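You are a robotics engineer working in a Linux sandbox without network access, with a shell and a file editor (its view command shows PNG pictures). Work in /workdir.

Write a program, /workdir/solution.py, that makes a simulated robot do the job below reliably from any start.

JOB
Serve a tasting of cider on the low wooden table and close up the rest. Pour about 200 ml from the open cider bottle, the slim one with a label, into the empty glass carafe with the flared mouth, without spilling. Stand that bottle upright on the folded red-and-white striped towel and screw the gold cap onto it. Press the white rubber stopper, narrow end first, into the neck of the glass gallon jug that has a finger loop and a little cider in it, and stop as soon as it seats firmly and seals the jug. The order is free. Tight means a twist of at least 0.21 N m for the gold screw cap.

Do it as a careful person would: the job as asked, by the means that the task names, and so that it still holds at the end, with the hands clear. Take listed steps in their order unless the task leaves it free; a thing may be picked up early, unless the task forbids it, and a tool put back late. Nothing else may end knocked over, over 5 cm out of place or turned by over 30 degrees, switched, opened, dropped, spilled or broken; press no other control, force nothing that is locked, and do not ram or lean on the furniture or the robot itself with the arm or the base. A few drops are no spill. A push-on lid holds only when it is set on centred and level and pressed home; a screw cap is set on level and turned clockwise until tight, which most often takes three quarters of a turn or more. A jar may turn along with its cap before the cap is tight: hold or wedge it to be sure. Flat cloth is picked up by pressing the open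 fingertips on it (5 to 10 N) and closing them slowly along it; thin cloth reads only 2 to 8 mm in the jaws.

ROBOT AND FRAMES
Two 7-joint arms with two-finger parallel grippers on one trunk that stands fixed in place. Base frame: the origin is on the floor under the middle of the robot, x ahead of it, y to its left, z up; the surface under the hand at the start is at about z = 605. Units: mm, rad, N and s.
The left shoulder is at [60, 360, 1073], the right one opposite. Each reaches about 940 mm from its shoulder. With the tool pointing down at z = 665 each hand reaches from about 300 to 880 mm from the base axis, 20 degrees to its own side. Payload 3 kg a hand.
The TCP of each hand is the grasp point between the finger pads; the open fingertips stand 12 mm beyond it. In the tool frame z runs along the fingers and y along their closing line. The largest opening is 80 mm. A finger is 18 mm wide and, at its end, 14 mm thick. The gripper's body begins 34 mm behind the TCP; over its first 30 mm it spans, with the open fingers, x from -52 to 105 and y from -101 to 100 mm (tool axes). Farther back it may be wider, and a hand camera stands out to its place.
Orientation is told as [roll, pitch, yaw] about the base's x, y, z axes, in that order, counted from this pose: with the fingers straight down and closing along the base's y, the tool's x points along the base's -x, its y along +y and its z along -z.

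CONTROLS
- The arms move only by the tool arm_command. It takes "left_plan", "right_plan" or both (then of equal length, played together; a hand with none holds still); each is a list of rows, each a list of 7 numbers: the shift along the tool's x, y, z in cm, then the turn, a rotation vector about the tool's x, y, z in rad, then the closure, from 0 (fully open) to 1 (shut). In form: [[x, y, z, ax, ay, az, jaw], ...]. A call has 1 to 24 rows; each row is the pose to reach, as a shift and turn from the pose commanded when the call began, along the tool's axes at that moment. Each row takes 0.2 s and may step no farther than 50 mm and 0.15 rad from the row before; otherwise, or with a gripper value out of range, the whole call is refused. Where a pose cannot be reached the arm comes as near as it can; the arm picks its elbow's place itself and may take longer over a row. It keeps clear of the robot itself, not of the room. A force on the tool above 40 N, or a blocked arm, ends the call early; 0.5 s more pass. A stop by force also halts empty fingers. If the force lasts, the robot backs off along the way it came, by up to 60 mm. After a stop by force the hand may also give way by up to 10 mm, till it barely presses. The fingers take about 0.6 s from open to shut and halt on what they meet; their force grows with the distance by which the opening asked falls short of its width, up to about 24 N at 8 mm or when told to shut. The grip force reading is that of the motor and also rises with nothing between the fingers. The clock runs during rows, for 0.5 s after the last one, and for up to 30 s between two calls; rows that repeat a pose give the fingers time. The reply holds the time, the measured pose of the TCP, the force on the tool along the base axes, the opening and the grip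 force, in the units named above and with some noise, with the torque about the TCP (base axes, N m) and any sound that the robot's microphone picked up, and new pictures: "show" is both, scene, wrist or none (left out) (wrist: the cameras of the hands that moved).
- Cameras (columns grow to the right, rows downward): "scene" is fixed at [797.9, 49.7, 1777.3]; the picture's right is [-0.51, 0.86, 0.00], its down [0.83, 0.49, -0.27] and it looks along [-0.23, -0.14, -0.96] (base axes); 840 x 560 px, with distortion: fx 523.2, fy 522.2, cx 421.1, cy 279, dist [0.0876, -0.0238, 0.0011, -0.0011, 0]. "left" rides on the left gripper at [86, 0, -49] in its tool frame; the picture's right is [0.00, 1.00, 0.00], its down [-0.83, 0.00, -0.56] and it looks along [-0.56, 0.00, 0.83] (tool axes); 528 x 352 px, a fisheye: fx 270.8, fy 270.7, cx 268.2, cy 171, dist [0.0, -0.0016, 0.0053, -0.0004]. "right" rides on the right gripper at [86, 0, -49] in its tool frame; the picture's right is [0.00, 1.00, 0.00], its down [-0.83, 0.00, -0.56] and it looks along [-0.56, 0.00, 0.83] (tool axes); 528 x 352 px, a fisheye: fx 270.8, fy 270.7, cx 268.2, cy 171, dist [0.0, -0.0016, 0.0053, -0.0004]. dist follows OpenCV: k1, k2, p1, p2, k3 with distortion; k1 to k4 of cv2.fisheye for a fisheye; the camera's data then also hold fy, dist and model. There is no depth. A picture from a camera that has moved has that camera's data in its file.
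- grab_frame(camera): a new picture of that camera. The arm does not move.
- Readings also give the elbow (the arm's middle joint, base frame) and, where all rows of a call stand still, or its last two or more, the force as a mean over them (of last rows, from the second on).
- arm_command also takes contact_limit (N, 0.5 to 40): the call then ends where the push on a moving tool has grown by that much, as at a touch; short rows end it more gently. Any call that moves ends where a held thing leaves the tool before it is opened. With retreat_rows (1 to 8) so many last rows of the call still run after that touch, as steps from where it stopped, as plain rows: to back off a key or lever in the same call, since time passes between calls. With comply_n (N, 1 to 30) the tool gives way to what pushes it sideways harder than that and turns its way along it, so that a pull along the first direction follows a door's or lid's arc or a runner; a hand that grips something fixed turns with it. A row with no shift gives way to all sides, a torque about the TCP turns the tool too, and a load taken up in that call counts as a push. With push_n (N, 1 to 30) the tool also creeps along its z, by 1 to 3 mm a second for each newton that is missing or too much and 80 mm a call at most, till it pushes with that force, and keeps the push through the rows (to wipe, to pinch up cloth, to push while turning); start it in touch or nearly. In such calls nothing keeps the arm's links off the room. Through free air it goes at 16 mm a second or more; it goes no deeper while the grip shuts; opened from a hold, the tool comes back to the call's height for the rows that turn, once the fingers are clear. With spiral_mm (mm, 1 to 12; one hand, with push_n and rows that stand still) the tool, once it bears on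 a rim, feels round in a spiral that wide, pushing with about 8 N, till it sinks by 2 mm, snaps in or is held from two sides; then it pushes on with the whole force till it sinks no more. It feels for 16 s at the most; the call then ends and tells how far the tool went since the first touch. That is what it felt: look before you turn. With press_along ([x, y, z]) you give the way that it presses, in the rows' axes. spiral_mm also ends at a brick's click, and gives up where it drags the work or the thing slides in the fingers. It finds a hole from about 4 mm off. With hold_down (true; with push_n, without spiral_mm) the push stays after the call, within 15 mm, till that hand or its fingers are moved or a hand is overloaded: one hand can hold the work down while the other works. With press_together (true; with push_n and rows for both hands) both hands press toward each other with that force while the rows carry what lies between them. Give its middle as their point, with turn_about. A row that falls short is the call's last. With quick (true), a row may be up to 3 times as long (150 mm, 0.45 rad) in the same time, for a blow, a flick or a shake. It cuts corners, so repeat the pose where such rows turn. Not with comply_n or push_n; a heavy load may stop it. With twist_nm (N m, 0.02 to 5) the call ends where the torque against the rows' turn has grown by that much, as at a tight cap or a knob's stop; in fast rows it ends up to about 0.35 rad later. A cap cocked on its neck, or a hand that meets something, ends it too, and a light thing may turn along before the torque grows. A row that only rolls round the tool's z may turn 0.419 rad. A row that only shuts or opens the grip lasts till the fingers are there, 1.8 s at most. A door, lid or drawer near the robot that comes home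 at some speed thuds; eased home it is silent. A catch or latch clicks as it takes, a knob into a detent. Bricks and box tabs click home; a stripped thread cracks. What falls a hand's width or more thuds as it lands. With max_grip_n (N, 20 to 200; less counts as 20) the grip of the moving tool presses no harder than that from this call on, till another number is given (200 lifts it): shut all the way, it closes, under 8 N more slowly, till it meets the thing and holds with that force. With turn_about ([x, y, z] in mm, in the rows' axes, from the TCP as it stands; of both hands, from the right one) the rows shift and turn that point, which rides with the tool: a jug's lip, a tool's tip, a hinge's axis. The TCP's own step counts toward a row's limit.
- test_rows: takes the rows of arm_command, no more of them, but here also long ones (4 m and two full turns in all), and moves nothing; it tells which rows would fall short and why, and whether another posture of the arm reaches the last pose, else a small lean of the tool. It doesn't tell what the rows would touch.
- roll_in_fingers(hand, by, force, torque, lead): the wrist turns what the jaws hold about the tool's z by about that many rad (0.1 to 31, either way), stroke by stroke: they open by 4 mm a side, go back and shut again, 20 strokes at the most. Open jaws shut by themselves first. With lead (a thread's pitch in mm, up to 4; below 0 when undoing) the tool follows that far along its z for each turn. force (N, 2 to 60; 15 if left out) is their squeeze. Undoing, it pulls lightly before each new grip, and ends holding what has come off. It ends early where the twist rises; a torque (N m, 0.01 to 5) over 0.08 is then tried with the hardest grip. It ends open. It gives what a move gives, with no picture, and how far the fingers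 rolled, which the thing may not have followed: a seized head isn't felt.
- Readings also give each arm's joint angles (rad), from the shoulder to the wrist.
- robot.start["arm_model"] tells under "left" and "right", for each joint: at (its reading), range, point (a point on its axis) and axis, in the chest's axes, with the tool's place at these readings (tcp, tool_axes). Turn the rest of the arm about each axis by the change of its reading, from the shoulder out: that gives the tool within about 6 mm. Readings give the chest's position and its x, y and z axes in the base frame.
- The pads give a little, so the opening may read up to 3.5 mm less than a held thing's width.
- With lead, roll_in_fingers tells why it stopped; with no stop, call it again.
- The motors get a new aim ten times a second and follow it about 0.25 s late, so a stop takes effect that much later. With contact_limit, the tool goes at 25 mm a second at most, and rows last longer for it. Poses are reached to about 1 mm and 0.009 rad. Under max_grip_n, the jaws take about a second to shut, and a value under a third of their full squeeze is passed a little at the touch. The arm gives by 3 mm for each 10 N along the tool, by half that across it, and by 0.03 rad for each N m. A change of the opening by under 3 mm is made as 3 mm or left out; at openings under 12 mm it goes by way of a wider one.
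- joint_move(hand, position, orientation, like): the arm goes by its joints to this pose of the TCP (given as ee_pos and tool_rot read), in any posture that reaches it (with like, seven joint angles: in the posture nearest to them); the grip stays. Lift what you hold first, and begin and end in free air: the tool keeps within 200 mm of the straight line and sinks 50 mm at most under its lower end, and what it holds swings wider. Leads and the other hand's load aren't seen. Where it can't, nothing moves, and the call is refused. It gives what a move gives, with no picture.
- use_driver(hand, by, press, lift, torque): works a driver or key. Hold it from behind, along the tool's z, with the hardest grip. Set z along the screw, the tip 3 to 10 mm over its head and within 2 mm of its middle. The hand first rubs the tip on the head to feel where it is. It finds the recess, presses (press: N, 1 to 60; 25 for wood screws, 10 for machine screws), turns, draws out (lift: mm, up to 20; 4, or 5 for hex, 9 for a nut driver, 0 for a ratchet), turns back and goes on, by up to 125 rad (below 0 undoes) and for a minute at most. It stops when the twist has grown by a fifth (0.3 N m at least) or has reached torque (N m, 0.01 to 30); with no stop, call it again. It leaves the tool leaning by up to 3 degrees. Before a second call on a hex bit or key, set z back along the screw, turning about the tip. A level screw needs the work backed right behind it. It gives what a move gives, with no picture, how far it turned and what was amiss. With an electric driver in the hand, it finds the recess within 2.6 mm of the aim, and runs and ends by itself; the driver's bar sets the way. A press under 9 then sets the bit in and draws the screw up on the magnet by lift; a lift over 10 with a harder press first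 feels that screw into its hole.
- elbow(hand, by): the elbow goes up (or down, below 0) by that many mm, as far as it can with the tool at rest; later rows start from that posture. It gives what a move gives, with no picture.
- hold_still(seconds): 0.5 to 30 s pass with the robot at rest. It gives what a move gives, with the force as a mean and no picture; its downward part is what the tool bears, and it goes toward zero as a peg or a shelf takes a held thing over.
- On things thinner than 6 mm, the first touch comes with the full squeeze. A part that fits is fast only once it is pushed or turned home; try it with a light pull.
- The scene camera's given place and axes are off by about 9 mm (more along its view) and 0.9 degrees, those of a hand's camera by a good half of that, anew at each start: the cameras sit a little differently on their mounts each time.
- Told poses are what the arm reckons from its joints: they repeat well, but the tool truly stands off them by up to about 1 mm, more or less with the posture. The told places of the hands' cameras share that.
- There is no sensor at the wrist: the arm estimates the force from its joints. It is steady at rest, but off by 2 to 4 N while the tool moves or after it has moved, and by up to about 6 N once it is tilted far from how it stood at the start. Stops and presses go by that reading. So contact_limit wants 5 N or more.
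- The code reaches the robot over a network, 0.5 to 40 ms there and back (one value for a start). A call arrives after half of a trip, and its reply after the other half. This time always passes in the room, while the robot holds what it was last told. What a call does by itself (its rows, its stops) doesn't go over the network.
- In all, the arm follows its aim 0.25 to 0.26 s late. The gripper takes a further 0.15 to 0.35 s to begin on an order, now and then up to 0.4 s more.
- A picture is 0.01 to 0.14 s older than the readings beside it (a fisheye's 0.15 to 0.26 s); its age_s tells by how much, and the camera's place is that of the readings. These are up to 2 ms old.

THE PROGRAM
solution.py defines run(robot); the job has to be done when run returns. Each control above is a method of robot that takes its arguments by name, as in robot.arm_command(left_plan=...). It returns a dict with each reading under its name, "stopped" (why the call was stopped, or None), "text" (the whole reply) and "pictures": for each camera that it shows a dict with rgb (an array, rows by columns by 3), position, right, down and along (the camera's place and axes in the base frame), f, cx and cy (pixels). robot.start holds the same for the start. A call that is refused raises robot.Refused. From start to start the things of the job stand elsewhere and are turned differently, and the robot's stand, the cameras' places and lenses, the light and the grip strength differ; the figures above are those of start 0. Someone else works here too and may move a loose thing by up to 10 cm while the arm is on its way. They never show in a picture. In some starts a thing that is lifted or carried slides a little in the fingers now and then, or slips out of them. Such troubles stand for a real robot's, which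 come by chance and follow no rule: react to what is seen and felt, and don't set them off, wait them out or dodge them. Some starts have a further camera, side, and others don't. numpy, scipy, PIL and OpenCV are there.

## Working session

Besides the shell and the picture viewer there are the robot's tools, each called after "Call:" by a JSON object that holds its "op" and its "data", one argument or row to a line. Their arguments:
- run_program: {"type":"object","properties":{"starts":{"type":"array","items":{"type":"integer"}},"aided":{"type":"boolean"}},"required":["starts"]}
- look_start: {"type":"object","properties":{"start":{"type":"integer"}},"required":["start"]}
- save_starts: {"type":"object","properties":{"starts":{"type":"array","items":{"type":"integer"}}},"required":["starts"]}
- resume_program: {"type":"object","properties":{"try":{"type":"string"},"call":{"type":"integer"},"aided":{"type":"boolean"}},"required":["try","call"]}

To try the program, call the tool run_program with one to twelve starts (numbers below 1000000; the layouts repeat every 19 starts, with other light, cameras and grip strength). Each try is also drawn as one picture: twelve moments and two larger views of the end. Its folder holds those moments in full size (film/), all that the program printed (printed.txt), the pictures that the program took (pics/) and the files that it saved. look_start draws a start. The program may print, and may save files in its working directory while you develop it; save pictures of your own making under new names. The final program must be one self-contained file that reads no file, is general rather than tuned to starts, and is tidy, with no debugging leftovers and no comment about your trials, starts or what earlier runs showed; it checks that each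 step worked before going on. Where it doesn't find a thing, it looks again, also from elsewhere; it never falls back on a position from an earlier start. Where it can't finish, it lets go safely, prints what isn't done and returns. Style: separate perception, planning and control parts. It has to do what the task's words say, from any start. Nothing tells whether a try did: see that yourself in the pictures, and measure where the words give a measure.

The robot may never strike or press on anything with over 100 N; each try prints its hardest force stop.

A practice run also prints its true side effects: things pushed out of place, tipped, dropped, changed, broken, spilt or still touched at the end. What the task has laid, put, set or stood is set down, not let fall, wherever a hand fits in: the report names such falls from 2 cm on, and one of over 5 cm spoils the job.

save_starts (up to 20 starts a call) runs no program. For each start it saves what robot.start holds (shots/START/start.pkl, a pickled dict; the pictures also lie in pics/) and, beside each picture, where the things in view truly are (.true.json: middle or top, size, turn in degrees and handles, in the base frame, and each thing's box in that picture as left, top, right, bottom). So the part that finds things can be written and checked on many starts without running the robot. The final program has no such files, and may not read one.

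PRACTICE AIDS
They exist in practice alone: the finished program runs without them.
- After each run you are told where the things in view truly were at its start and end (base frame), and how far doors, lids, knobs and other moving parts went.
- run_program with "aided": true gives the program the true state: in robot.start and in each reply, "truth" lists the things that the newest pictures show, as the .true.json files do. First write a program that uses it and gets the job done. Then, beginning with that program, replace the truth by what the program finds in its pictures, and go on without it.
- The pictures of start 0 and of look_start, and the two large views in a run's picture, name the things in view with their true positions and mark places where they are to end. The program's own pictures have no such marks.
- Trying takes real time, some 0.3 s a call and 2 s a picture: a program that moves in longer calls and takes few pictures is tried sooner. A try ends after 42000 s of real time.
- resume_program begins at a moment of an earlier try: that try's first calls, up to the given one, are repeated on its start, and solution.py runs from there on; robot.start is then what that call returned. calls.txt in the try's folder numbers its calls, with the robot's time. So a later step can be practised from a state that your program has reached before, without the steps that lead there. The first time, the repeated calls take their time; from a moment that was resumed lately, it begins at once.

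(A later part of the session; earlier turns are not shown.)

```bash
cd /workdir && cat src/c_perception.py | head -520
```

```text
# ----------------------------------------------------------------------------------------------
# Perception
# ----------------------------------------------------------------------------------------------

NO_BALLS = np.zeros((0, 4))
FIELD_OF_VIEW = 1.04      # rad off the axis; the corners beyond it are dark
TABLE_AREA = (290.0, 1090.0, -500.0, 400.0)
TABLE_MIDDLE = (420.0, 860.0, -260.0, 220.0)
WOOD, GOLD, WHITE, RED = range(4)
PLAIN_SCORES = {"carboy": 0.4, "jug": 0.55, "carafe": 0.5, "bottle": 0.42, "towel": 0.8, "stopper": 0.85, "cap": 0.85,
                "mouth": 0.25}
FOUND, GONE = 0.6, 0.3
FARTHEST_MOVE = 120.0

# Straight edges of the open finger at +y, from end to end in the tool's frame, bright side to the right.
FINGER_EDGES = np.array([
    [9.24, -47.68, 10.50, 9.41, -47.71, -3.70], [9.04, -46.53, -4.57, -8.99, -46.21, -4.81],
    [7.22, -37.89, 11.71, 7.26, -47.59, 11.85], [9.27, -52.81, -3.72, 9.54, -52.55, 9.90],
    [11.65, -62.61, -21.19, 9.86, -53.62, -4.73], [-8.31, -46.07, -3.93, -8.63, -53.65, -18.25],
    [10.78, -63.32, -30.68, 10.92, -63.20, -21.07]]).reshape(-1, 2, 3)


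def area_grid(area, step):
    return np.stack(np.meshgrid(np.arange(*area[:2], step), np.arange(*area[2:], step), indexing="ij"), -1)


def blurred(image, sigma):
    return cv2.GaussianBlur(image, (0, 0), sigma)


def sample(image, pixels):
    """The image's values at any array of (column, row) places; zero outside."""
    flat = pixels.reshape(-1, 2).astype(np.float32)
    padded = np.concatenate([flat, np.zeros((-len(flat) % 1024, 2), np.float32)]).reshape(-1, 1024, 2)
    values = cv2.remap(image, padded, None, cv2.INTER_LINEAR)
    return values.reshape(-1, *image.shape[2:])[:len(flat)].reshape(pixels.shape[:-1] + image.shape[2:])


def ramp(values, low, high):
    return np.clip((values - low) / (high - low), 0, 1)


def steps_in(profile):
    """For each sample, how much higher the profile is after it than before it."""
    return np.correlate(np.pad(profile, 6, "edge"), np.r_[-np.ones(6), 0, np.ones(6)] / 6, "valid")


def finger_balls(opening):
    """Balls in the tool's frame that cover the hand as its own camera sees it."""
    finger = [(0, 5, 6, 12), (0, 5, -5, 12), (0, 14, -14, 14), (0, 20, -27, 15)]
    return np.array([(x, side * (opening / 2 + y), z, radius) for x, y, z, radius in finger for side in (1, -1)]
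                    + [(0, y, -64, 36) for y in (-100, -70, -35, 0, 35, 70, 100)], float)


def placed(balls, place, axes):
    return np.c_[place + balls[:, :3] @ axes.T, balls[:, 3]]


class View:
    """A picture of a hand camera. Balls that stand for the arms hide what lies behind them."""

    def __init__(self, picture, mount=np.zeros(6), wood=np.zeros(2), balls=NO_BALLS):
        self.picture, self.wood, self.balls = picture, wood, balls
        self.rgb = picture["rgb"].astype(np.float32)
        self.focal, self.centre = np.array([picture["f"], picture["fy"]]), np.array([picture["cx"], picture["cy"]])
        self.told_axes = squared_up(np.c_[picture["right"], picture["down"], picture["along"]])
        self.mounted(mount)

    def mounted(self, mount):
        """Correct the told pose by a shift and a turn along the camera's own axes."""
        self.mount = mount
        self.eye, self.axes = self.picture["position"] + self.told_axes @ mount[:3], self.told_axes @ turn(mount[3:])
        return self

    def in_tool_frame(self):
        right, down, along = CAMERA_AXES.T
        return View(dict(self.picture, position=CAMERA_PLACE, right=right, down=down, along=along), self.mount, self.wood)

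    def stretch(self, angle):
        return np.polyval([*self.picture["dist"][3::-1], 1.0], angle ** 2)

    def project(self, points):
        local = (points - self.eye) @ self.axes
        across = np.hypot(local[..., 0], local[..., 1]) + 1e-9
        angle = np.arctan2(across, local[..., 2])
        return local[..., :2] * (angle * self.stretch(np.minimum(angle, 1.3)) / across)[..., None] * self.focal + self.centre

    def depth_behind(self, balls):
        """How far the camera sees, for every fourth pixel."""
        rows, columns = np.mgrid[:self.rgb.shape[0]:4, :self.rgb.shape[1]:4]
        flat = (np.stack([columns, rows], -1) - self.centre) / self.focal
        bent = np.linalg.norm(flat, axis=-1, keepdims=True) + 1e-9
        angle = bent / self.stretch(bent)
        rays = np.concatenate([flat / bent * np.sin(angle), np.cos(angle)], -1) @ self.axes.T
        offsets = balls[:, :3] - self.eye
        along = rays @ offsets.T
        inside = balls[:, 3] ** 2 - (offsets ** 2).sum(1) + along ** 2
        front = along - np.sqrt(np.maximum(inside, 0))
        depth = np.where((inside > 0) & (front > 0), front, 5000.0).min(-1, initial=5000.0)
        depth[angle[..., 0] > FIELD_OF_VIEW] = 0
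        return depth.astype(np.float32)

    @cached_property
    def depth(self):
        return self.depth_behind(self.balls)

    def shows(self, points, pixels, depth=None):
        """1 for the points that are in plain sight, else 0."""
        nearness = 1 / np.maximum(self.depth if depth is None else depth, 1) - 1
        return (sample(nearness, pixels / 4) + 1) * np.linalg.norm(points - self.eye, axis=-1) < 1

    @cached_property
    def edges(self):
        """Edge direction as a doubled angle, with a length near 1 on any clear edge."""
        smooth = blurred(np.sqrt(self.rgb), 0.7)
        across, down = cv2.Sobel(smooth, -1, 1, 0), cv2.Sobel(smooth, -1, 0, 1)
        parts = [across ** 2 - down ** 2, 2 * across * down, across ** 2 + down ** 2]
        tensor = blurred(np.dstack([part.sum(2) for part in parts]), 0.7)
        return tensor[..., :2] / (tensor[..., 2:] + 6 * np.median(tensor[..., 2]) + 1e-6)

    @cached_property
    def tint(self):
        """Log ratios of red to green and of green to blue, less those of the table's wood."""
        light = np.log(blurred(self.rgb, 0.8) + 4)
        return (light[..., :2] - light[..., 1:] - self.wood).astype(np.float32)

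    @cached_property
    def colours(self):
        """How much each pixel looks like wood, gold, white and red."""
        red, yellow = self.tint[..., 0], self.tint[..., 1]
        return np.dstack([ramp(np.hypot(red, 0.6 * yellow), 0.17, 0.1),
                          ramp(yellow, 0.2, 0.45),
                          ramp(-red - yellow, 0.17, 0.3) * ramp(self.rgb.mean(2), 30, 60),
                          ramp(red - yellow, 0.14, 0.45) * ramp(red, -0.2, -0.05)]).astype(np.float32)


def about_the_tcp(change):
    """A camera mount that is turned about the TCP, not about the lens."""
    pivot = -CAMERA_AXES.T @ CAMERA_PLACE
    return np.r_[change[:3] + pivot - turn(change[3:]) @ pivot, change[3:]]


def mount_from_fingers(views):
    """The mount that lays the edges of the open fingers onto their mean picture."""
    ends = np.concatenate([FINGER_EDGES, FINGER_EDGES[:, ::-1] * [1, -1, 1]])
    points = (ends[:, :1] + (ends[:, 1:] - ends[:, :1]) * np.linspace(0.12, 0.88, 12)[:, None]).reshape(-1, 3)
    onward = points + np.repeat(0.1 * unit(ends[:, 1] - ends[:, 0]), 12, axis=0)
    whiteness = np.mean([np.sqrt(view.rgb.min(2)) for view in views], 0)
    camera, scale = views[0].in_tool_frame(), np.array([1, 1, 1, 0.003, 0.003, 0.003])

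    def misfit(change, slopes, shifts=np.zeros(3)):
        camera.mounted(about_the_tcp(change * scale))
        moved = (shifts @ CAMERA_AXES.T)[..., None, :]
        pixels = camera.project(points - moved)
        along = unit(camera.project(onward - moved) - pixels)
        down, across = (map_coordinates(slope, np.moveaxis(pixels, -1, 0)[::-1], order=1) for slope in slopes)
        rise = down * along[..., 0] - across * along[..., 1]
        fingers = (np.sign(rise) * np.sqrt(np.abs(rise) + 0.05)).reshape(*rise.shape[:-1], 2, -1).mean(-1)
        return 2e-4 * change[3:] @ change[3:] - fingers.mean(-1) + 0.25 * np.ptp(fingers, axis=-1)

    slopes = {sigma: np.gradient(blurred(whiteness, sigma)) for sigma in (3, 2, 0.9)}
    shifts = np.stack(combinations(np.arange(-15, 15.1, 1.25), np.arange(-15, 15.1, 1.25), np.arange(-24, 25, 3.0)), 1)
    fits = []
    for shift in shifts[np.argsort(misfit(np.zeros(6), slopes[3], shifts))[:3]]:
        change = np.r_[shift, 0, 0, 0]
        for sigma in (2, 0.9):
            change = minimize(misfit, change, (slopes[sigma],), "Powell", options=dict(xtol=1e-2, ftol=1e-5)).x
        fits.append(change)
    return about_the_tcp(min(fits, key=lambda fit: misfit(fit, slopes[0.9])) * scale)


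def mount_from_grain(views, mount):
    """The mount, tilted about the TCP till the table's grain agrees between the views."""
    table, grains, seen = at_height(area_grid(TABLE_AREA, 3.0), TABLE_Z).reshape(-1, 3), [], 0
    for view in views:
        far = cv2.resize(view.depth, view.rgb.shape[1::-1]) > 4000
        bare = cv2.erode((far & (view.colours[..., WOOD] > 0.1)).astype(np.float32), np.ones((11, 11)))
        light = np.log(view.rgb.mean(2) + 8)
        grain = blurred(light, 1.0) - blurred(light, 3.0)
        grains.append(np.dstack([np.tanh(grain / (2.2 * np.median(np.abs(grain[bare > 0])))) * bare, bare]))
        seen = seen + sample(bare, view.mounted(mount).project(table))
    table = table[seen > 1.5]

    def tilted(milliradians):
        tilt = about_the_tcp(np.r_[0, 0, 0, milliradians / 1000, 0])
        return np.r_[tilt[:3] + turn(tilt[3:]) @ mount[:3], turn_vector(turn(tilt[3:]) @ turn(mount[3:]))]

    def discord(milliradians):
        grain, bare = np.array([sample(image, view.mounted(tilted(milliradians)).project(table))
                                for view, image in zip(views, grains)]).transpose(2, 0, 1)
        return -(grain.sum(0) ** 2 - (grain ** 2).sum(0)).sum() / ((grain ** 2 * (bare.sum(0) - bare)).sum() + 1e-6)

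    guess = min(grid_around(0, 16, 4.0), key=discord)
    simplex = guess + np.array([[0, 0], [2, 0], [0, 2]])
    return tilted(minimize(discord, guess, method="Nelder-Mead", options=dict(initial_simplex=simplex, xatol=0.1, fatol=1)).x)


def calibrate(views):
    """A camera's mount and its tint of wood, from views of the table with the fingers open."""
    middle = at_height(area_grid(TABLE_MIDDLE, 10.0), TABLE_Z)
    wood = np.median(np.concatenate([sample(view.tint, view.project(middle))[view.shows(middle, view.project(middle))]
                                     for view in views]), 0)
    views = [View(view.picture, wood=wood, balls=view.balls) for view in views]
    return mount_from_grain(views, mount_from_fingers(views)), wood


def outline_match(views, shape, feet, frames=None, blur=0.0):
    """For each foot, how well the shape's outline lies on edges, and in how many views' worth it shows."""
    match, shown, whole = 0.0, 0.0, 0.0
    for view in views:
        if frames is None:
            points, outward, weights = shape.outline(view.eye - feet)
        else:
            points, outward, weights = shape.outline(((view.eye - feet)[:, None] @ frames)[:, 0])
            points, outward = points @ frames.swapaxes(-1, -2), outward @ frames.swapaxes(-1, -2)
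        points = points + feet[:, None]
        pixels = view.project(points)
        across, down = np.moveaxis(view.project(points + 0.2 * outward) - pixels, -1, 0)
        edges = sample(blurred(view.edges, blur) if blur else view.edges, pixels)
        agreement = (edges[..., 0] * (across ** 2 - down ** 2) + edges[..., 1] * 2 * across * down) / (across ** 2 + down ** 2 + 1e-12)
        visible = weights * view.shows(points, pixels)
        match, shown, whole = match + (agreement * visible).sum(1), shown + visible.sum(1), whole + weights.sum(1)
    return match / (shown + 0.15 * whole), len(views) * shown / whole


@dataclass
class Sighting:
    """The best place found for a thing, how well it fits there and in how many views' worth it shows."""
    xy: np.ndarray
    score: float
    shown: float


def refined(views, shape, xy, reach, z=TABLE_Z):
    """The upright shape's best place within reach of xy."""
    for span, step in ((reach, max(reach / 7, 0.75)), (1.5, 0.25)):
        places = grid_around(xy, span, step)
        scores, shown = outline_match(views, shape, at_height(places, z))
        best = scores.argmax()
        xy = places[best]
    return Sighting(xy, scores[best], shown[best])


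def apart_from(places, things, margin):
    """Which of the places lie clear of the footprints of the things."""
    clear = np.ones(len(places), bool)
    for name, xy in things.items():
        radius = TOWEL_SIDE / 2 if name == "towel" else SHAPES[name].radius
        clear &= np.linalg.norm(places - xy, axis=1) > radius + margin
    return clear


def glass_balls(things):
    return np.vstack([NO_BALLS] + [standing(things[name]).balls(SHAPES[name]) for name in GLASSWARE if name in things])


def area_around(xy, reach):
    return xy[0] - reach, xy[0] + reach, xy[1] - reach, xy[1] + reach


def find_glass(views, name, area, things):
    shape = SHAPES[name]
    places = area_grid(area, 7.0).reshape(-1, 2)
    feet = at_height(places, floor_under(places, things))
    scores = np.concatenate([outline_match(views, shape, part, blur=1.5)[0]
                             for part in np.array_split(feet, 1 + len(feet) // 2000)])
    taken = {other: xy for other, xy in things.items() if other in GLASSWARE}
    best = feet[np.argmax(scores - ~apart_from(places, taken, shape.radius - 15))]
    return refined(views, shape, best[:2], 5.0, best[2])


class ColourMap:
    """The views' colours laid onto a level plane over an area and a border around it."""

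    def __init__(self, views, area, step, border, z, things):
        cells = at_height(area_grid(np.add(area, np.array([-1, 1, -1, 1]) * border * step), step), z)
        self.colours, self.shown = 0.0, 0.0
        for view in views:
            pixels = view.project(cells)
            through_glass = ~view.shows(cells, pixels, view.depth_behind(glass_balls(things)))
            weight = (view.shows(cells, pixels) * np.where(through_glass, 0.15, 1.0)).astype(np.float32)
            self.colours, self.shown = self.colours + sample(view.colours, pixels) * weight[..., None], self.shown + weight
        self.inner = (slice(border, -border),) * 2
        self.places = cells[self.inner].reshape(-1, 3)[:, :2]
        self.offsets = grid_around(0, border * step, step).reshape(2 * border + 1, -1, 2)

    def mean(self, image, patch):
        """The image's mean under the patch, for each place of the area."""
        return cv2.filter2D(image, -1, (patch / patch.sum()).astype(np.float32))[self.inner].ravel()

    def share(self, colour, patch):
        return self.mean(self.colours[..., colour], patch) / (self.mean(self.shown, patch) + 0.15)

    def best(self, scores, patch):
        index = scores.argmax()
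        return Sighting(self.places[index], scores[index], self.mean(self.shown, patch)[index])


def find_small(views, name, area, things):
    """The cap or the stopper, however it lies: a spot of its colour with wood around it."""
    plane = ColourMap(views, area, 2.5, 20, TABLE_Z + SHAPES[name].height / 2, things)
    radius = np.linalg.norm(plane.offsets, axis=-1)
    spot, ring, colour = radius < 17, (radius > 34) & (radius < 48), GOLD if name == "cap" else WHITE
    scores = (plane.share(colour, spot) - 1.5 * plane.share(colour, ring)) * ramp(plane.share(WOOD, ring), 0.1, 0.4)
    return plane.best(scores * apart_from(plane.places, things, 10), spot)


def find_towel(views, area, things):
    """A square of cloth with red stripes in it and wood around it."""
    plane = ColourMap(views, area, 4.0, 36, TABLE_Z + TOWEL_HEIGHT / 2, things)
    red, white, wood = (plane.colours[..., colour] / (plane.shown + 0.15) for colour in (RED, WHITE, WOOD))
    cloth, sightings = 2.5 * red + 0.3 * white - wood, []
    for angle in np.radians(np.arange(0, 90, 10)):
        out = np.abs(plane.offsets @ about_z(angle)[:2, :2]).max(-1) - TOWEL_SIDE / 2
        inside, around = ramp(out, 2, -2), ramp(out, 2, 6) * (out < 26)
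        scores = (plane.mean(cloth, inside) - 0.6 * plane.mean(cloth, around)) * ramp(plane.mean(red, inside), 0.01, 0.08)
        sightings.append(plane.best(scores, inside))
    return max(sightings, key=lambda sighting: sighting.score)


def find_worktop(views, things):
    """The outline of the largest stretch of bare wood."""
    plane = ColourMap(views, TABLE_AREA, 10.0, 2, TABLE_Z, things)
    patch = np.ones((3, 3))
    bare = (plane.share(WOOD, patch) > 0.7) & (plane.mean(plane.shown, patch) > 2.5)
    patches = cv2.connectedComponents(bare.reshape(area_grid(TABLE_AREA, 10.0).shape[:2]).astype(np.uint8))[1].ravel()
    largest = 1 + np.argmax(np.bincount(patches, minlength=2)[1:])
    return cv2.convexHull(np.vstack([plane.places[patches == largest], *things.values()]).astype(np.float32))


def find(views, name, area, things):
    """Search an area for one thing, given the known places. A plain sighting scores about 1."""
    others = {other: xy for other, xy in things.items() if other != name}
    if name == "towel":
        sighting = find_towel(views, area, others)
    else:
        sighting = (find_glass if name in GLASSWARE else find_small)(views, name, area, others)
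    return Sighting(sighting.xy, sighting.score / PLAIN_SCORES[name], sighting.shown)


def seems_moved(views, name, things):
    """Whether the views show the thing plainly somewhere else than in its known place."""
    here = find(views, name, area_around(things[name], 3.5), things)
    if here.shown < 0.6 or here.score > 0.8:
        return False
    best = find(views, name, area_around(things[name], FARTHEST_MOVE), things)
    return best.score > max(FOUND, here.score + 0.3) and np.linalg.norm(best.xy - things[name]) > 10


@dataclass
class Attitude:
    """How a closure rests on the table: its middle, its axis's tilt from upright, and where its top points."""
    middle: np.ndarray
    tilt: float
    bearing: float
    score: float


def best_attitude(views, shape, middle, tilt, bearings):
    """The place near the middle and the bearing at which a closure with that tilt fits best."""
    for reach, step, blur in ((14.0, 2.0, 1.5), (2.5, 0.5, 0.0)):
        middles = at_height(grid_around(middle[:2], reach, step), middle[2])
        frames = about_z(bearings) @ turn([0.0, tilt, 0.0])
        scores = np.array([outline_match(views, shape, middles - shape.height / 2 * frame[:, 2], frame, blur)[0]
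                           for frame in frames])
        way, place = np.unravel_index(scores.argmax(), scores.shape)
        middle, bearing = middles[place], bearings[way]
        bearings = bearing + np.linspace(-0.2, 0.2, 7)
    return Attitude(middle, tilt, bearing, scores.max())


def closure_attitude(views, name, foot):
    """Whether the cap or stopper near a point stands upright, on its head, or lies on its side."""
    shape = SHAPES[name]
    on_end, on_side = foot + shape.height / 2 * UP, foot + shape.radii.mean() * UP
    lying = np.arctan2(shape.height, np.ptp(shape.radii))
    fits = [best_attitude(views, shape, on_end, tilt, np.zeros(1)) for tilt in (0.0, np.pi)]
    fits.append(best_attitude(views, shape, on_side, lying, np.radians(np.arange(0, 360, 15.0))))
    return max(fits, key=lambda fit: fit.score - 0.02 * (fit.tilt > 0))


def slide_of_closure(view, name):
    """How far the cap or stopper has slid down in the fingers of the hand that took the view."""
    slides, x, y = combinations(np.arange(-6, 18, 0.5), [-1.2, 0.0, 1.2], [-0.7, 0.0, 0.7])
    feet = GRIPS[name].stance(slides).foot + np.c_[x, y, 0 * x]
    scores = outline_match([view.in_tool_frame()], SHAPES[name], feet, GRIPS[name].frame, 0.8)[0]
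    return slides[np.argmax(scores - 0.002 * np.abs(slides))]


def slide_by_outline(view, stance):
    """Roughly how much lower than its supposed stance the upright bottle hangs."""
    slides, aside = combinations(np.arange(-10, 60, 1.5), np.arange(-6, 6.1, 1.5))
    feet = stance.point(-slides) + np.outer(aside, unit(np.cross(UP, view.eye - stance.foot)))
    scores, shown = outline_match([view], SHAPES["bottle"], feet)
    return slides[scores.argmax()] * (shown.mean() > 0.4)


def slide_by_cider(view, stance):
    """How far beyond its supposed foot the tilted bottle ends, going by where its cider does; 0 if that is hidden."""
    sight, heights, around = view.eye - stance.foot, np.arange(-50.0, 40.0), np.linspace(-0.7, 0.7, 15)[:, None]
    aside = unit(np.cross(stance.axis, sight))
    outermost = np.cross(aside, stance.axis) * np.sign(sight @ stance.axis)
    arcs = stance.point(heights)[:, None] + SHAPES["bottle"].radius * (np.cos(around) * outermost + np.sin(around) * aside)
    pixels = view.project(arcs)
    rise = steps_in(np.median(ramp(sample(view.tint, pixels)[..., 1], -0.25, 0.0), 1))
    end = rise.argmax()
    if rise[end] < 0.45 or view.shows(arcs, pixels)[max(end - 6, 0):end + 6].mean() < 0.8:
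        return 0.0
    return BOTTLE_FLOOR - heights[end]


def crossed_bearings(views, shape, xy, z=TABLE_Z):
    """Where the lines of sight to an upright shape cross, which small faults of the shape do not shift."""
    sightings = [refined([view], shape, xy, 9.0, z) for view in views]
    points = np.array([sighting.xy for sighting in sightings])
    along = unit(points - [view.eye[:2] for view in views])
    weights = np.array([max(sighting.score, 0.01) ** 2 for sighting in sightings])[:, None, None]
    trust = weights * (np.eye(2) - 0.95 * along[:, :, None] * along[:, None, :])
    crossing = np.linalg.solve(trust.sum(0), (trust @ points[..., None]).sum(0))[:, 0]
    return Sighting(crossing, np.mean([sighting.score for sighting in sightings]) / PLAIN_SCORES["mouth"], len(views))


WALL_HEIGHTS = np.arange(-8, 60, 0.5)


def carafe_walls(view, carafe):
    """The log colours of the carafe's near wall and of its far wall, at each of WALL_HEIGHTS."""
    bearing, around = np.arctan2(*(view.eye[:2] - carafe)[::-1]), np.linspace(-0.8, 0.8, 17)
    angles = np.array([bearing + around, bearing + np.pi + 0.7 * around])
    walls = at_height(carafe, TABLE_Z) + CARAFE_BORE * heading(angles)[:, None] + np.outer(WALL_HEIGHTS, UP)[:, None]
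    return np.log(sample(view.rgb, view.project(walls)) + 6).mean(2)


def steepest_drop(profile, low, high):
    return WALL_HEIGHTS[np.argmin(np.where((WALL_HEIGHTS >= low) & (WALL_HEIGHTS <= high), steps_in(profile), np.inf))]


def cider_in_carafe(walls, empty_walls):
    """The volume in the carafe, from where its walls differ from how they looked when it was empty.

    Seen from a little above, the amber of the near wall deepens steadily from the floor up to the surface.
    """
    heights, (near, far) = WALL_HEIGHTS, walls - empty_walls
    exposure = np.median(near[:10], 0)
    amber, shade = (near - exposure) @ [1, 0, -1], -(far - exposure).mean(1)
    peak = np.argmax(amber - 0.008 * np.maximum(heights - CARAFE_FLOOR, 0))
    rising = (heights < heights[peak]) & (amber > 0.06) & (amber < 0.3)
    if amber[peak] < 0.3 or rising.sum() < 3:
        return 200 * float(np.clip(amber[heights < 25].max() - 0.03, 0, 0.3))
    floor = np.clip(np.polyfit(amber[rising], heights[rising], 1)[1], CARAFE_FLOOR - 5, CARAFE_FLOOR + 5)
    level = steepest_drop(amber, heights[peak], heights[peak] + 14)
    level = 0.6 * level + 0.4 * steepest_drop(shade, level - 6, level + 6)
    return np.pi * CARAFE_BORE ** 2 * (level - floor - 0.5) / 1000
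```

```bash
cd /workdir && cat src/d_plan.py src/e_moves.py
```

```text
# ----------------------------------------------------------------------------------------------
# Planning
# ----------------------------------------------------------------------------------------------

# Balls (x, y, z, radius) in the left tool's frame; the right hand is their mirror image.
FINGER_BALLS = [(0, y, z, 11) for y in (-46, 46) for z in (2, -14)]
PALM_BALLS = ([(0, y, z, 31) for y in (-72, -36, 0, 36, 72) for z in (-65, -75)]
              + [(0, y, -48, 14) for y in (-86, -56, 56, 86)]
              + [(0, -58, -28, 11), (0, 58, -28, 11), (86, 0, -54, 24), (55, 0, -80, 14), (-38, 0, -55, 20)])
WRIST_BALLS = [(0, 0, -125, 46), (0, 0, -165, 46), (0, 0, -207, 50), (0, 0, -240, 48),
               (-42, 42, -130, 36), (0, -80, -105, 20)]
TOOL_BALLS = np.array(FINGER_BALLS + PALM_BALLS + WRIST_BALLS, float)
HAND_BALLS = len(FINGER_BALLS) + len(PALM_BALLS)

BEAM_FRONT, BEAM_TOP = 190.0, 745.0
POLE = (-60.0, 0.0, 45.0, 1800.0)
EASY_POSTURE = np.array([0.0, 0.3, 0.0, 1.8, 0.0, 1.3, -0.8])
POSTURE_SPREAD = np.array([0.6, 0.5, 0.6, 0.4, 1.2, 0.6, 1.5])
STRETCHED_ELBOW = 0.5
LEAST_ROOM, AMPLE_ROOM = 5.0, 45.0
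LEAST_PLAY, AMPLE_PLAY = 0.1, 0.45
# Ways to carry the bottle, as (swerve, rise, price): straight, around either side, over everything.
DETOURS = [(0, 0, 0), (110, 0, 10), (-110, 0, 10), (220, 0, 20), (-220, 0, 20), (0, 290, 45)]


class Arm:
    """Kinematics of one arm; every method takes a batch of postures."""

    def __init__(self, start, hand):
        model, chest = start["arm_model"][hand], np.array(start["chest position"])
        self.side = SIDE[hand]
        self.rest = np.array(model["at"])
        self.low, self.high = np.array(model["range"]).T
        self.low[3] = max(self.low[3], STRETCHED_ELBOW)
        self.points = np.vstack([model["point"], model["tcp"]]) + chest
        self.axes = unit(model["axis"])
        self.tool_axes = squared_up(np.array(model["tool_axes"]).T)
        self.cross = np.cross(np.eye(3), self.axes[:, None])

    def forward(self, q):
        """TCP, tool axes, joint points and joint axes."""
        angle = (np.atleast_2d(q) - self.rest)[..., None, None]
        turns = np.eye(3) + np.sin(angle) * self.cross + (1 - np.cos(angle)) * (self.cross @ self.cross)
        frame = np.broadcast_to(np.eye(3), turns[:, 0].shape)
        place = np.broadcast_to(self.points[0], (len(turns), 3))
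        points, axes = [], []
        for joint, link in enumerate(np.diff(self.points, axis=0)):
            points.append(place)
            axes.append(frame @ self.axes[joint])
            frame = frame @ turns[:, joint]
            place = place + frame @ link
        return place, frame @ self.tool_axes, np.stack(points, 1), np.stack(axes, 1)

    def step_toward(self, q, place, axes, damping=1e-4):
        """The smallest joint change toward a pose, which is how the robot follows rows."""
        tcp, tool, points, joint_axes = self.forward(q)
        columns = np.concatenate([np.cross(joint_axes, tcp[:, None] - points) / 1000, joint_axes], 2)
        miss = np.c_[(place - tcp) / 1000, turn_vector(axes @ tool.transpose(0, 2, 1))]
        gram = columns.transpose(0, 2, 1) @ columns + damping * np.eye(6)
        return (columns @ np.linalg.solve(gram, miss[..., None]))[..., 0], np.abs(miss).max(1)

    def solve(self, q, place, axes):
        """Postures that reach the poses from the guesses q, and which of them succeeded."""
        for damping in [1e-2] * 22 + [1e-4] * 14:
            change, miss = self.step_toward(q, place, axes, damping)
            change *= np.minimum(1, 0.5 / (np.abs(change).max(1, keepdims=True) + 1e-9))
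            q = np.clip(q + change, self.low + 1.5 * LEAST_PLAY, self.high - 1.5 * LEAST_PLAY)
        return q, miss < 1e-3

    def play(self, q):
        """How far the nearest joint is from its limit."""
        return np.minimum(q - self.low, self.high - q).min(-1)

    def balls(self, q, load=NO_BALLS):
        """Centres and radii of balls that enclose the load, hand, wrist and links, in that order."""
        tcp, tool, points, axes = self.forward(q)
        shoulder, elbow, wrist = points[:, 1], points[:, 3], points[:, 5]
        upper, fore, inward = -self.side * axes[:, 2], self.side * axes[:, 4], -self.side * axes[:, 5]
        links = [(wrist + inward * 10, 56), (wrist + inward * 72, 54), (wrist + fore * 50 + inward * 80, 40),
                 (wrist + fore * 100 + inward * 75, 38), (wrist + fore * 150 + inward * 55, 42)]
        links += [(wrist + fore * d, 60) for d in (210, 260, 320)]
        links += [(elbow + axes[:, 3] * d, 60) for d in (-50, 0, 50)]
        links += [(shoulder + upper * d, 62) for d in (240, 160, 80, 0)]
        carried = np.vstack([load, TOOL_BALLS * [1, self.side, 1, 1]])
        centres = np.concatenate([tcp[:, None] + carried[:, :3] @ tool.transpose(0, 2, 1),
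                                  np.stack([centre for centre, _ in links], 1)], 1)
        return centres, np.r_[carried[:, 3], [radius for _, radius in links]]

    def body(self, q, load=NO_BALLS):
        """The balls of all the postures in one list."""
        centres, radii = self.balls(q, load)
        return np.c_[centres.reshape(-1, 3), np.tile(radii, len(centres))]


def gap_to_cylinder(centres, x, y, radius, top):
    out, over = np.hypot(centres[..., 0] - x, centres[..., 1] - y) - radius, centres[..., 2] - top
    return np.hypot(np.maximum(out, 0), np.maximum(over, 0)) + np.minimum(np.maximum(out, over), 0)


def detour(start, goal, aside, rise):
    """Three poses that lead from each start pose to its goal pose."""
    way, swing = goal[0] - start[0], turn_vector(start[1].transpose(0, 2, 1) @ goal[1])
    offset = aside * unit(np.cross(UP, way + 1e-6)) + rise * UP
    shares = (0.0, 1.0) if rise else (0.25, 0.75)
    return [(start[0] + way * share + offset, start[1] @ turn(swing * share)) for share in shares] + [goal]


@dataclass
class Choices:
    """Candidate motions: for each its option's number, first and last posture, and worst margins."""
    option: np.ndarray
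    first: np.ndarray
    last: np.ndarray
    room: np.ndarray
    play: np.ndarray

    def __len__(self):
        return len(self.option)

    def take(self, index):
        return Choices(*(column[index] for column in vars(self).values()))

    def fork(self, count):
        """Each choice repeated count times, numbered anew."""
        forked = self.take(np.repeat(np.arange(len(self)), count))
        forked.option = np.arange(len(forked))
        return forked

    def merit(self):
        return np.minimum(self.room, AMPLE_ROOM) + 80 * np.minimum(self.play, AMPLE_PLAY)


class Planner:
    """Finds motions of one arm among the things on the table and the other arm."""

    def __init__(self, arm, posture, places, other_balls, load=NO_BALLS):
        self.arm, self.posture, self.places, self.load = arm, posture, places, load
        self.other_centres, self.other_radii = other_balls[:, :3], other_balls[:, 3]
        self.random = np.random.default_rng(0)

    def room(self, q, touching=()):
        """Least gap to anything. The hand and its load may come up to the things named in touching."""
        centres, radii = self.arm.balls(q, self.load)
        tips, hand = len(self.load) + len(FINGER_BALLS), len(self.load) + HAND_BALLS
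        gap = centres[..., 2] - TABLE_Z + 15
        gap[:, :tips] += 35
        gap[:, :hand] += 15
        gap = np.minimum(gap, np.hypot(np.maximum(centres[..., 0] - BEAM_FRONT, 0),
                                       np.maximum(centres[..., 2] - BEAM_TOP, 0)))
        gap = np.minimum(gap, gap_to_cylinder(centres, *POLE))
        for name, xy in self.places:
            first = hand if name in touching else 0
            for radius, height in ENVELOPES[name]:
                near = gap_to_cylinder(centres[:, first:], xy[0], xy[1], radius, TABLE_Z + height)
                gap[:, first:] = np.minimum(gap[:, first:], near)
        apart = (centres ** 2).sum(-1)[..., None] - 2 * centres @ self.other_centres.T + (self.other_centres ** 2).sum(1)
        gap = np.minimum(gap, (np.sqrt(np.maximum(apart, 0)) - self.other_radii).min(-1) - 20)
        return (gap - radii).min(1)

    def staying(self):
        """The one choice of going on from the present posture."""
        q = self.posture[None]
        return Choices(np.arange(1), q, q, np.full(1, np.inf), np.full(1, np.inf))

    def entering(self, place, axes, guesses=14, touching=()):
        """Choices of posture for each of the poses."""
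        count = len(axes)
        option = np.repeat(np.arange(count), guesses)
        q = EASY_POSTURE + self.random.normal(size=(len(option), 7)) * POSTURE_SPREAD
        q[::guesses] = self.posture
        q, solved = self.arm.solve(np.clip(q, self.arm.low, self.arm.high),
                                   np.broadcast_to(place, (count, 3))[option], axes[option])
        room = self.room(q, touching)
        return Choices(option, q, q, room, self.arm.play(q)).take(solved & (room > LEAST_ROOM))

    def following(self, choices, route, touching=()):
        """The choices that can go on along the route: straight moves to one pose per option."""
        for place, axes in route:
            if not len(choices):
                break
            place = place[choices.option] if np.ndim(place) == 2 else place
            axes = axes[choices.option] if np.ndim(axes) == 3 else axes
            q, room, play = choices.last, choices.room, choices.play
            tcp, tool = self.arm.forward(q)[:2]
            swing = turn_vector(tool.transpose(0, 2, 1) @ axes)
            steps = 1 + int(max(np.linalg.norm(place - tcp, axis=1).max() / 25, np.linalg.norm(swing, axis=1).max() / 0.13))
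            for share in np.arange(1, steps + 1) / steps:
                before, aim = q, (tcp + (place - tcp) * share, tool @ turn(swing * share))
                for _ in range(2):
                    change, miss = self.arm.step_toward(q, *aim)
                    q = q + change
                smooth = (miss < 0.01) & (np.abs(q - before).max(1) < 0.4)
                room = np.minimum(room, self.room(q, touching))
                play = np.where(smooth, np.minimum(play, self.arm.play(q)), -1)
            choices = Choices(choices.option, choices.first, q, room, play)
            choices = choices.take((room > LEAST_ROOM) & (play > LEAST_PLAY))
        return choices

    def trace(self, choice, route):
        """The postures that one choice passes along the route."""
        q = [choice.last]
        for place, axes in route:
            tcp, tool = (part[0] for part in self.arm.forward(q[-1])[:2])
            swing = turn_vector(tool.T @ axes)
            steps = 1 + int(max(np.linalg.norm(place - tcp) / 70, np.linalg.norm(swing) / 0.3))
            for share in np.arange(1, steps + 1) / steps:
                q.append(q[-1])
                for _ in range(3):
                    q[-1] = q[-1] + self.arm.step_toward(q[-1], tcp + (place - tcp) * share, tool @ turn(swing * share))[0]
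        return np.vstack(q)

    def carrying(self, choices, goal, onward=(), touching=()):
        """The best choices for taking the upright bottle to goal and onward, and their route to goal."""
        start, best = self.arm.forward(choices.last)[:2], (-np.inf, choices.take([]), None)
        for aside, rise, price in DETOURS:
            if best[0] > AMPLE_ROOM + 80 * AMPLE_PLAY - 15 - price:
                break
            route = detour(start, goal, aside, rise)
            found = self.ranked(self.following(self.following(choices, route), onward, touching))
            if len(found) and found.merit()[0] - price > best[0]:
                best = found.merit()[0] - price, found, route
        return best[1:]

    def joint_path(self, goal):
        """Postures to pass on the way to goal with room to spare, or None."""
        here = self.posture
        need = min(30.0, self.room(here)[0] - 3, self.room(goal)[0] - 3)
        shares = np.linspace(0, 1, 25)[:, None]
        if self.room(here + (goal - here) * shares).min() > need:
            return [goal]
        spread = self.random.uniform(0.15, 0.7, (150, 1))
        vias = here + (goal - here) * self.random.uniform(0.2, 0.8, (150, 1)) + spread * self.random.normal(size=(150, 7))
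        vias = vias[self.arm.play(vias) > 2 * LEAST_PLAY]
        for via in sorted(vias, key=lambda v: np.linalg.norm(v - here) + np.linalg.norm(v - goal)):
            if self.room(np.vstack([here + (via - here) * shares, via + (goal - via) * shares])).min() > need:
                return [via, goal]
        return None

    def ranked(self, choices, cost=None):
        """The choices from best to worst; cost is a price for each option."""
        worth = choices.merit() - 3 * np.linalg.norm(choices.first - self.posture, axis=1)
        if cost is not None:
            worth = worth - cost[choices.option]
        return choices.take(np.argsort(-worth))


YAWS = np.radians(np.arange(-180, 180, 10.0))
APPROACH = 60.0           # straight way of the open hand onto the bottle
HOVER = 200.0             # of the open hand over the start of that way
LIFT = 50.0
CLEAR_Z = 1000.0          # a hand that points down passes over the glassware from this height on
LIP_RADIUS = 12.0
TILT_OVER_MOUTH = np.radians(55)
LAST_TILT = np.radians(96)
OVER_MOUTH = 45.0         # of a held closure while the hand looks at the mouth
STROKE = 2.4              # rad that the wrist turns the cap by in one go


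def pick(route, option):
    """One option's poses out of a route that has a pose for each option."""
    return [(place[option] if np.ndim(place) == 2 else place, axes[option] if np.ndim(axes) == 3 else axes)
            for place, axes in route]


def raised(pose, height):
    return pose[0] + height * UP, pose[1]


def holding_pose(name, foot, yaw, hold=None):
    """Tool pose that has the held thing upright with its foot at a point."""
    usual = GRIPS[name].stance()
    hold = hold or usual
    lean = np.arctan2(np.cross(hold.axis, usual.axis)[1], hold.axis @ usual.axis)
    axes = (from_the_side if name == "bottle" else from_above)(yaw) @ turn([0.0, lean, 0.0])
    return foot - axes @ hold.foot, axes


def backed_off(pose):
    return pose[0] - APPROACH * pose[1][..., 2] + 20 * UP, pose[1]


def pouring_pose(carafe, yaw, way, tilt, hold):
    """Tool pose for the bottle rolled by tilt to one side (way), its lip over or on its way to the carafe."""
    yaw, way = np.broadcast_arrays(yaw, way)
    forward = -way[..., None] * from_the_side(yaw)[..., 1]
    axes = from_the_side(yaw) @ about_z(way * tilt)
    lip = hold.point(SHAPES["bottle"].height) - way[..., None] * [0.0, LIP_RADIUS, 0.0]
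    share = min(tilt / TILT_OVER_MOUTH, 1.0)
    ahead = np.interp(share, [0, 0.5, 1], [-115, -56, -7])
    over_rim = SHAPES["carafe"].height + 12 + 30 / np.tan(np.clip(tilt, TILT_OVER_MOUTH, np.pi / 2))
    height = np.interp(share, [0.3, 1], [SHAPES["bottle"].height + LIFT, over_rim])
    return at_height(carafe, TABLE_Z + height) + forward * ahead - (axes @ lip[..., None])[..., 0], axes


def tilting_route(carafe, yaw, way, first, last, hold, step=0.24):
    tilts = np.linspace(first, last, 2 + int(abs(last - first) / step))[1:]
    return [pouring_pose(carafe, yaw, way, tilt, hold) for tilt in tilts]


def rolling_route(pose, angle):
    return [(pose[0], pose[1] @ about_z(part)) for part in np.linspace(0, angle, 2 + int(abs(angle)))[1:]]


def plan_descent(planner, name, foot):
    """Ways to come down on the cap or stopper from above, one option for each of YAWS."""
    grasp = holding_pose(name, foot, YAWS)
    choices = planner.entering(at_height(foot, CLEAR_Z), grasp[1], 6)
    return planner.following(planner.following(choices, [raised(grasp, 60)]), [grasp], (name,))


def plan_closing(planner, name, vessel, foot, hold, looks):
    """Ways to look at a mouth from sides a quarter turn apart, then to set the closure on it."""
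    rim = foot + SHAPES[vessel].height * UP
    above = [holding_pose(name, rim + OVER_MOUTH * UP, YAWS - back * np.pi / 2, hold) for back in range(looks)[::-1]]
    seat = holding_pose(name, rim - 15 * UP, YAWS, hold)
    route = above + [seat] + (rolling_route(seat, STROKE) if name == "cap" else [])
    return planner.following(planner.entering(*raised(above[0], 25), 8), route, (vessel,)), above


def plan_pour(planner, choices, carafe, hold):
    """Ways to carry the lifted bottle beside the carafe and tilt it, with their route, yaw and way."""
    _, yaw, way = combinations(choices.option, YAWS[::2], [1.0, -1.0])
    found, route = planner.carrying(choices.fork(len(YAWS)), pouring_pose(carafe, yaw, way, 0.0, hold),
                                    tilting_route(carafe, yaw, way, 0.0, LAST_TILT, hold), ("carafe",))
    return found, route, yaw, way


def plan_standing(planner, choices, spots, hold, touching=(), leaving=False):
    """Ways to carry the lifted bottle over one of the spots and lower it, with their route, foot and yaw."""
    _, spot, yaw = combinations(choices.option, np.arange(len(spots)), YAWS[::2] if len(spots) > 1 else YAWS)
    feet = np.array(spots)[spot]
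    down = holding_pose("bottle", feet, yaw, hold)
    onward = [down] + ([backed_off(down), raised(backed_off(down), HOVER)] if leaving else [])
    found, route = planner.carrying(choices.fork(len(yaw) // len(choices)), raised(down, LIFT), onward, touching)
    return found, route, feet, yaw


def plan_bottle_grasp(planner, foot):
    """Ways to take the bottle from the side and lift it, one option for each of YAWS."""
    grasp = holding_pose("bottle", foot, YAWS)
    choices = planner.following(planner.entering(*raised(backed_off(grasp), HOVER)), [backed_off(grasp)])
    return planner.ranked(planner.following(choices, [grasp, raised(grasp, LIFT)], ("bottle",)))


def plan_lookout(planner, target, points, blockers, elevations, distances, earlier=(), descent=0.0):
    """Ways to camera poses around the target, priced for what hides the points and for eyes used earlier."""
    bearing, elevation, distance = combinations(YAWS, elevations, distances)
    toward_eye = heading(bearing) * np.cos(elevation)[:, None] + np.outer(np.sin(elevation), UP)
    eyes = target + distance[:, None] * toward_eye
    lines = points - eyes[:, None]
    offsets = blockers[:, :3] - eyes[:, None]
    along = lines @ offsets.transpose(0, 2, 1)
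    lengths = (lines ** 2).sum(-1, keepdims=True)
    share = np.clip(along / lengths, 0, (TABLE_Z - eyes[:, None, 2:]) / np.minimum(lines[..., 2:], -1))
    gaps = np.sqrt(np.abs((offsets ** 2).sum(-1)[:, None] - 2 * share * along + share ** 2 * lengths)) - blockers[:, 3]
    cost = 150 * ramp(gaps.min(-1, initial=np.inf), 15, 0).mean(1)
    cost += (distance - distances[0]) / 15 + 80 * np.abs(elevation - elevations[0])
    for eye in earlier:
        cost += 80 * ramp(toward_eye @ unit(eye - target), 0.45, 1.0)
    pose = looking(eyes, target, UP)
    return planner.following(planner.entering(*raised(pose, descent), 5), [pose]), cost, pose


def plan_watch(planner, carafe, yaw, pouring_arm):
    """Ways to a low camera pose that shows the foot of the carafe and the side of the bottle tilted with that yaw."""
    target = at_height(carafe, TABLE_Z + 125)
    points = np.vstack([at_height(grid_around(carafe, 35, 35), TABLE_Z + z) for z in (10, 45)])
    others = [standing(xy).balls(SHAPES[name]) for name, xy in planner.places if name in ("jug", "carboy", "cap", "stopper")]
    return plan_lookout(planner, target, points, np.vstack([pouring_arm, *others]), (0.12, 0.22), (330, 390, 280),
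                        target + heading(yaw + np.array([0.5, 1.0, 1.5]) * np.pi), descent=200)
```

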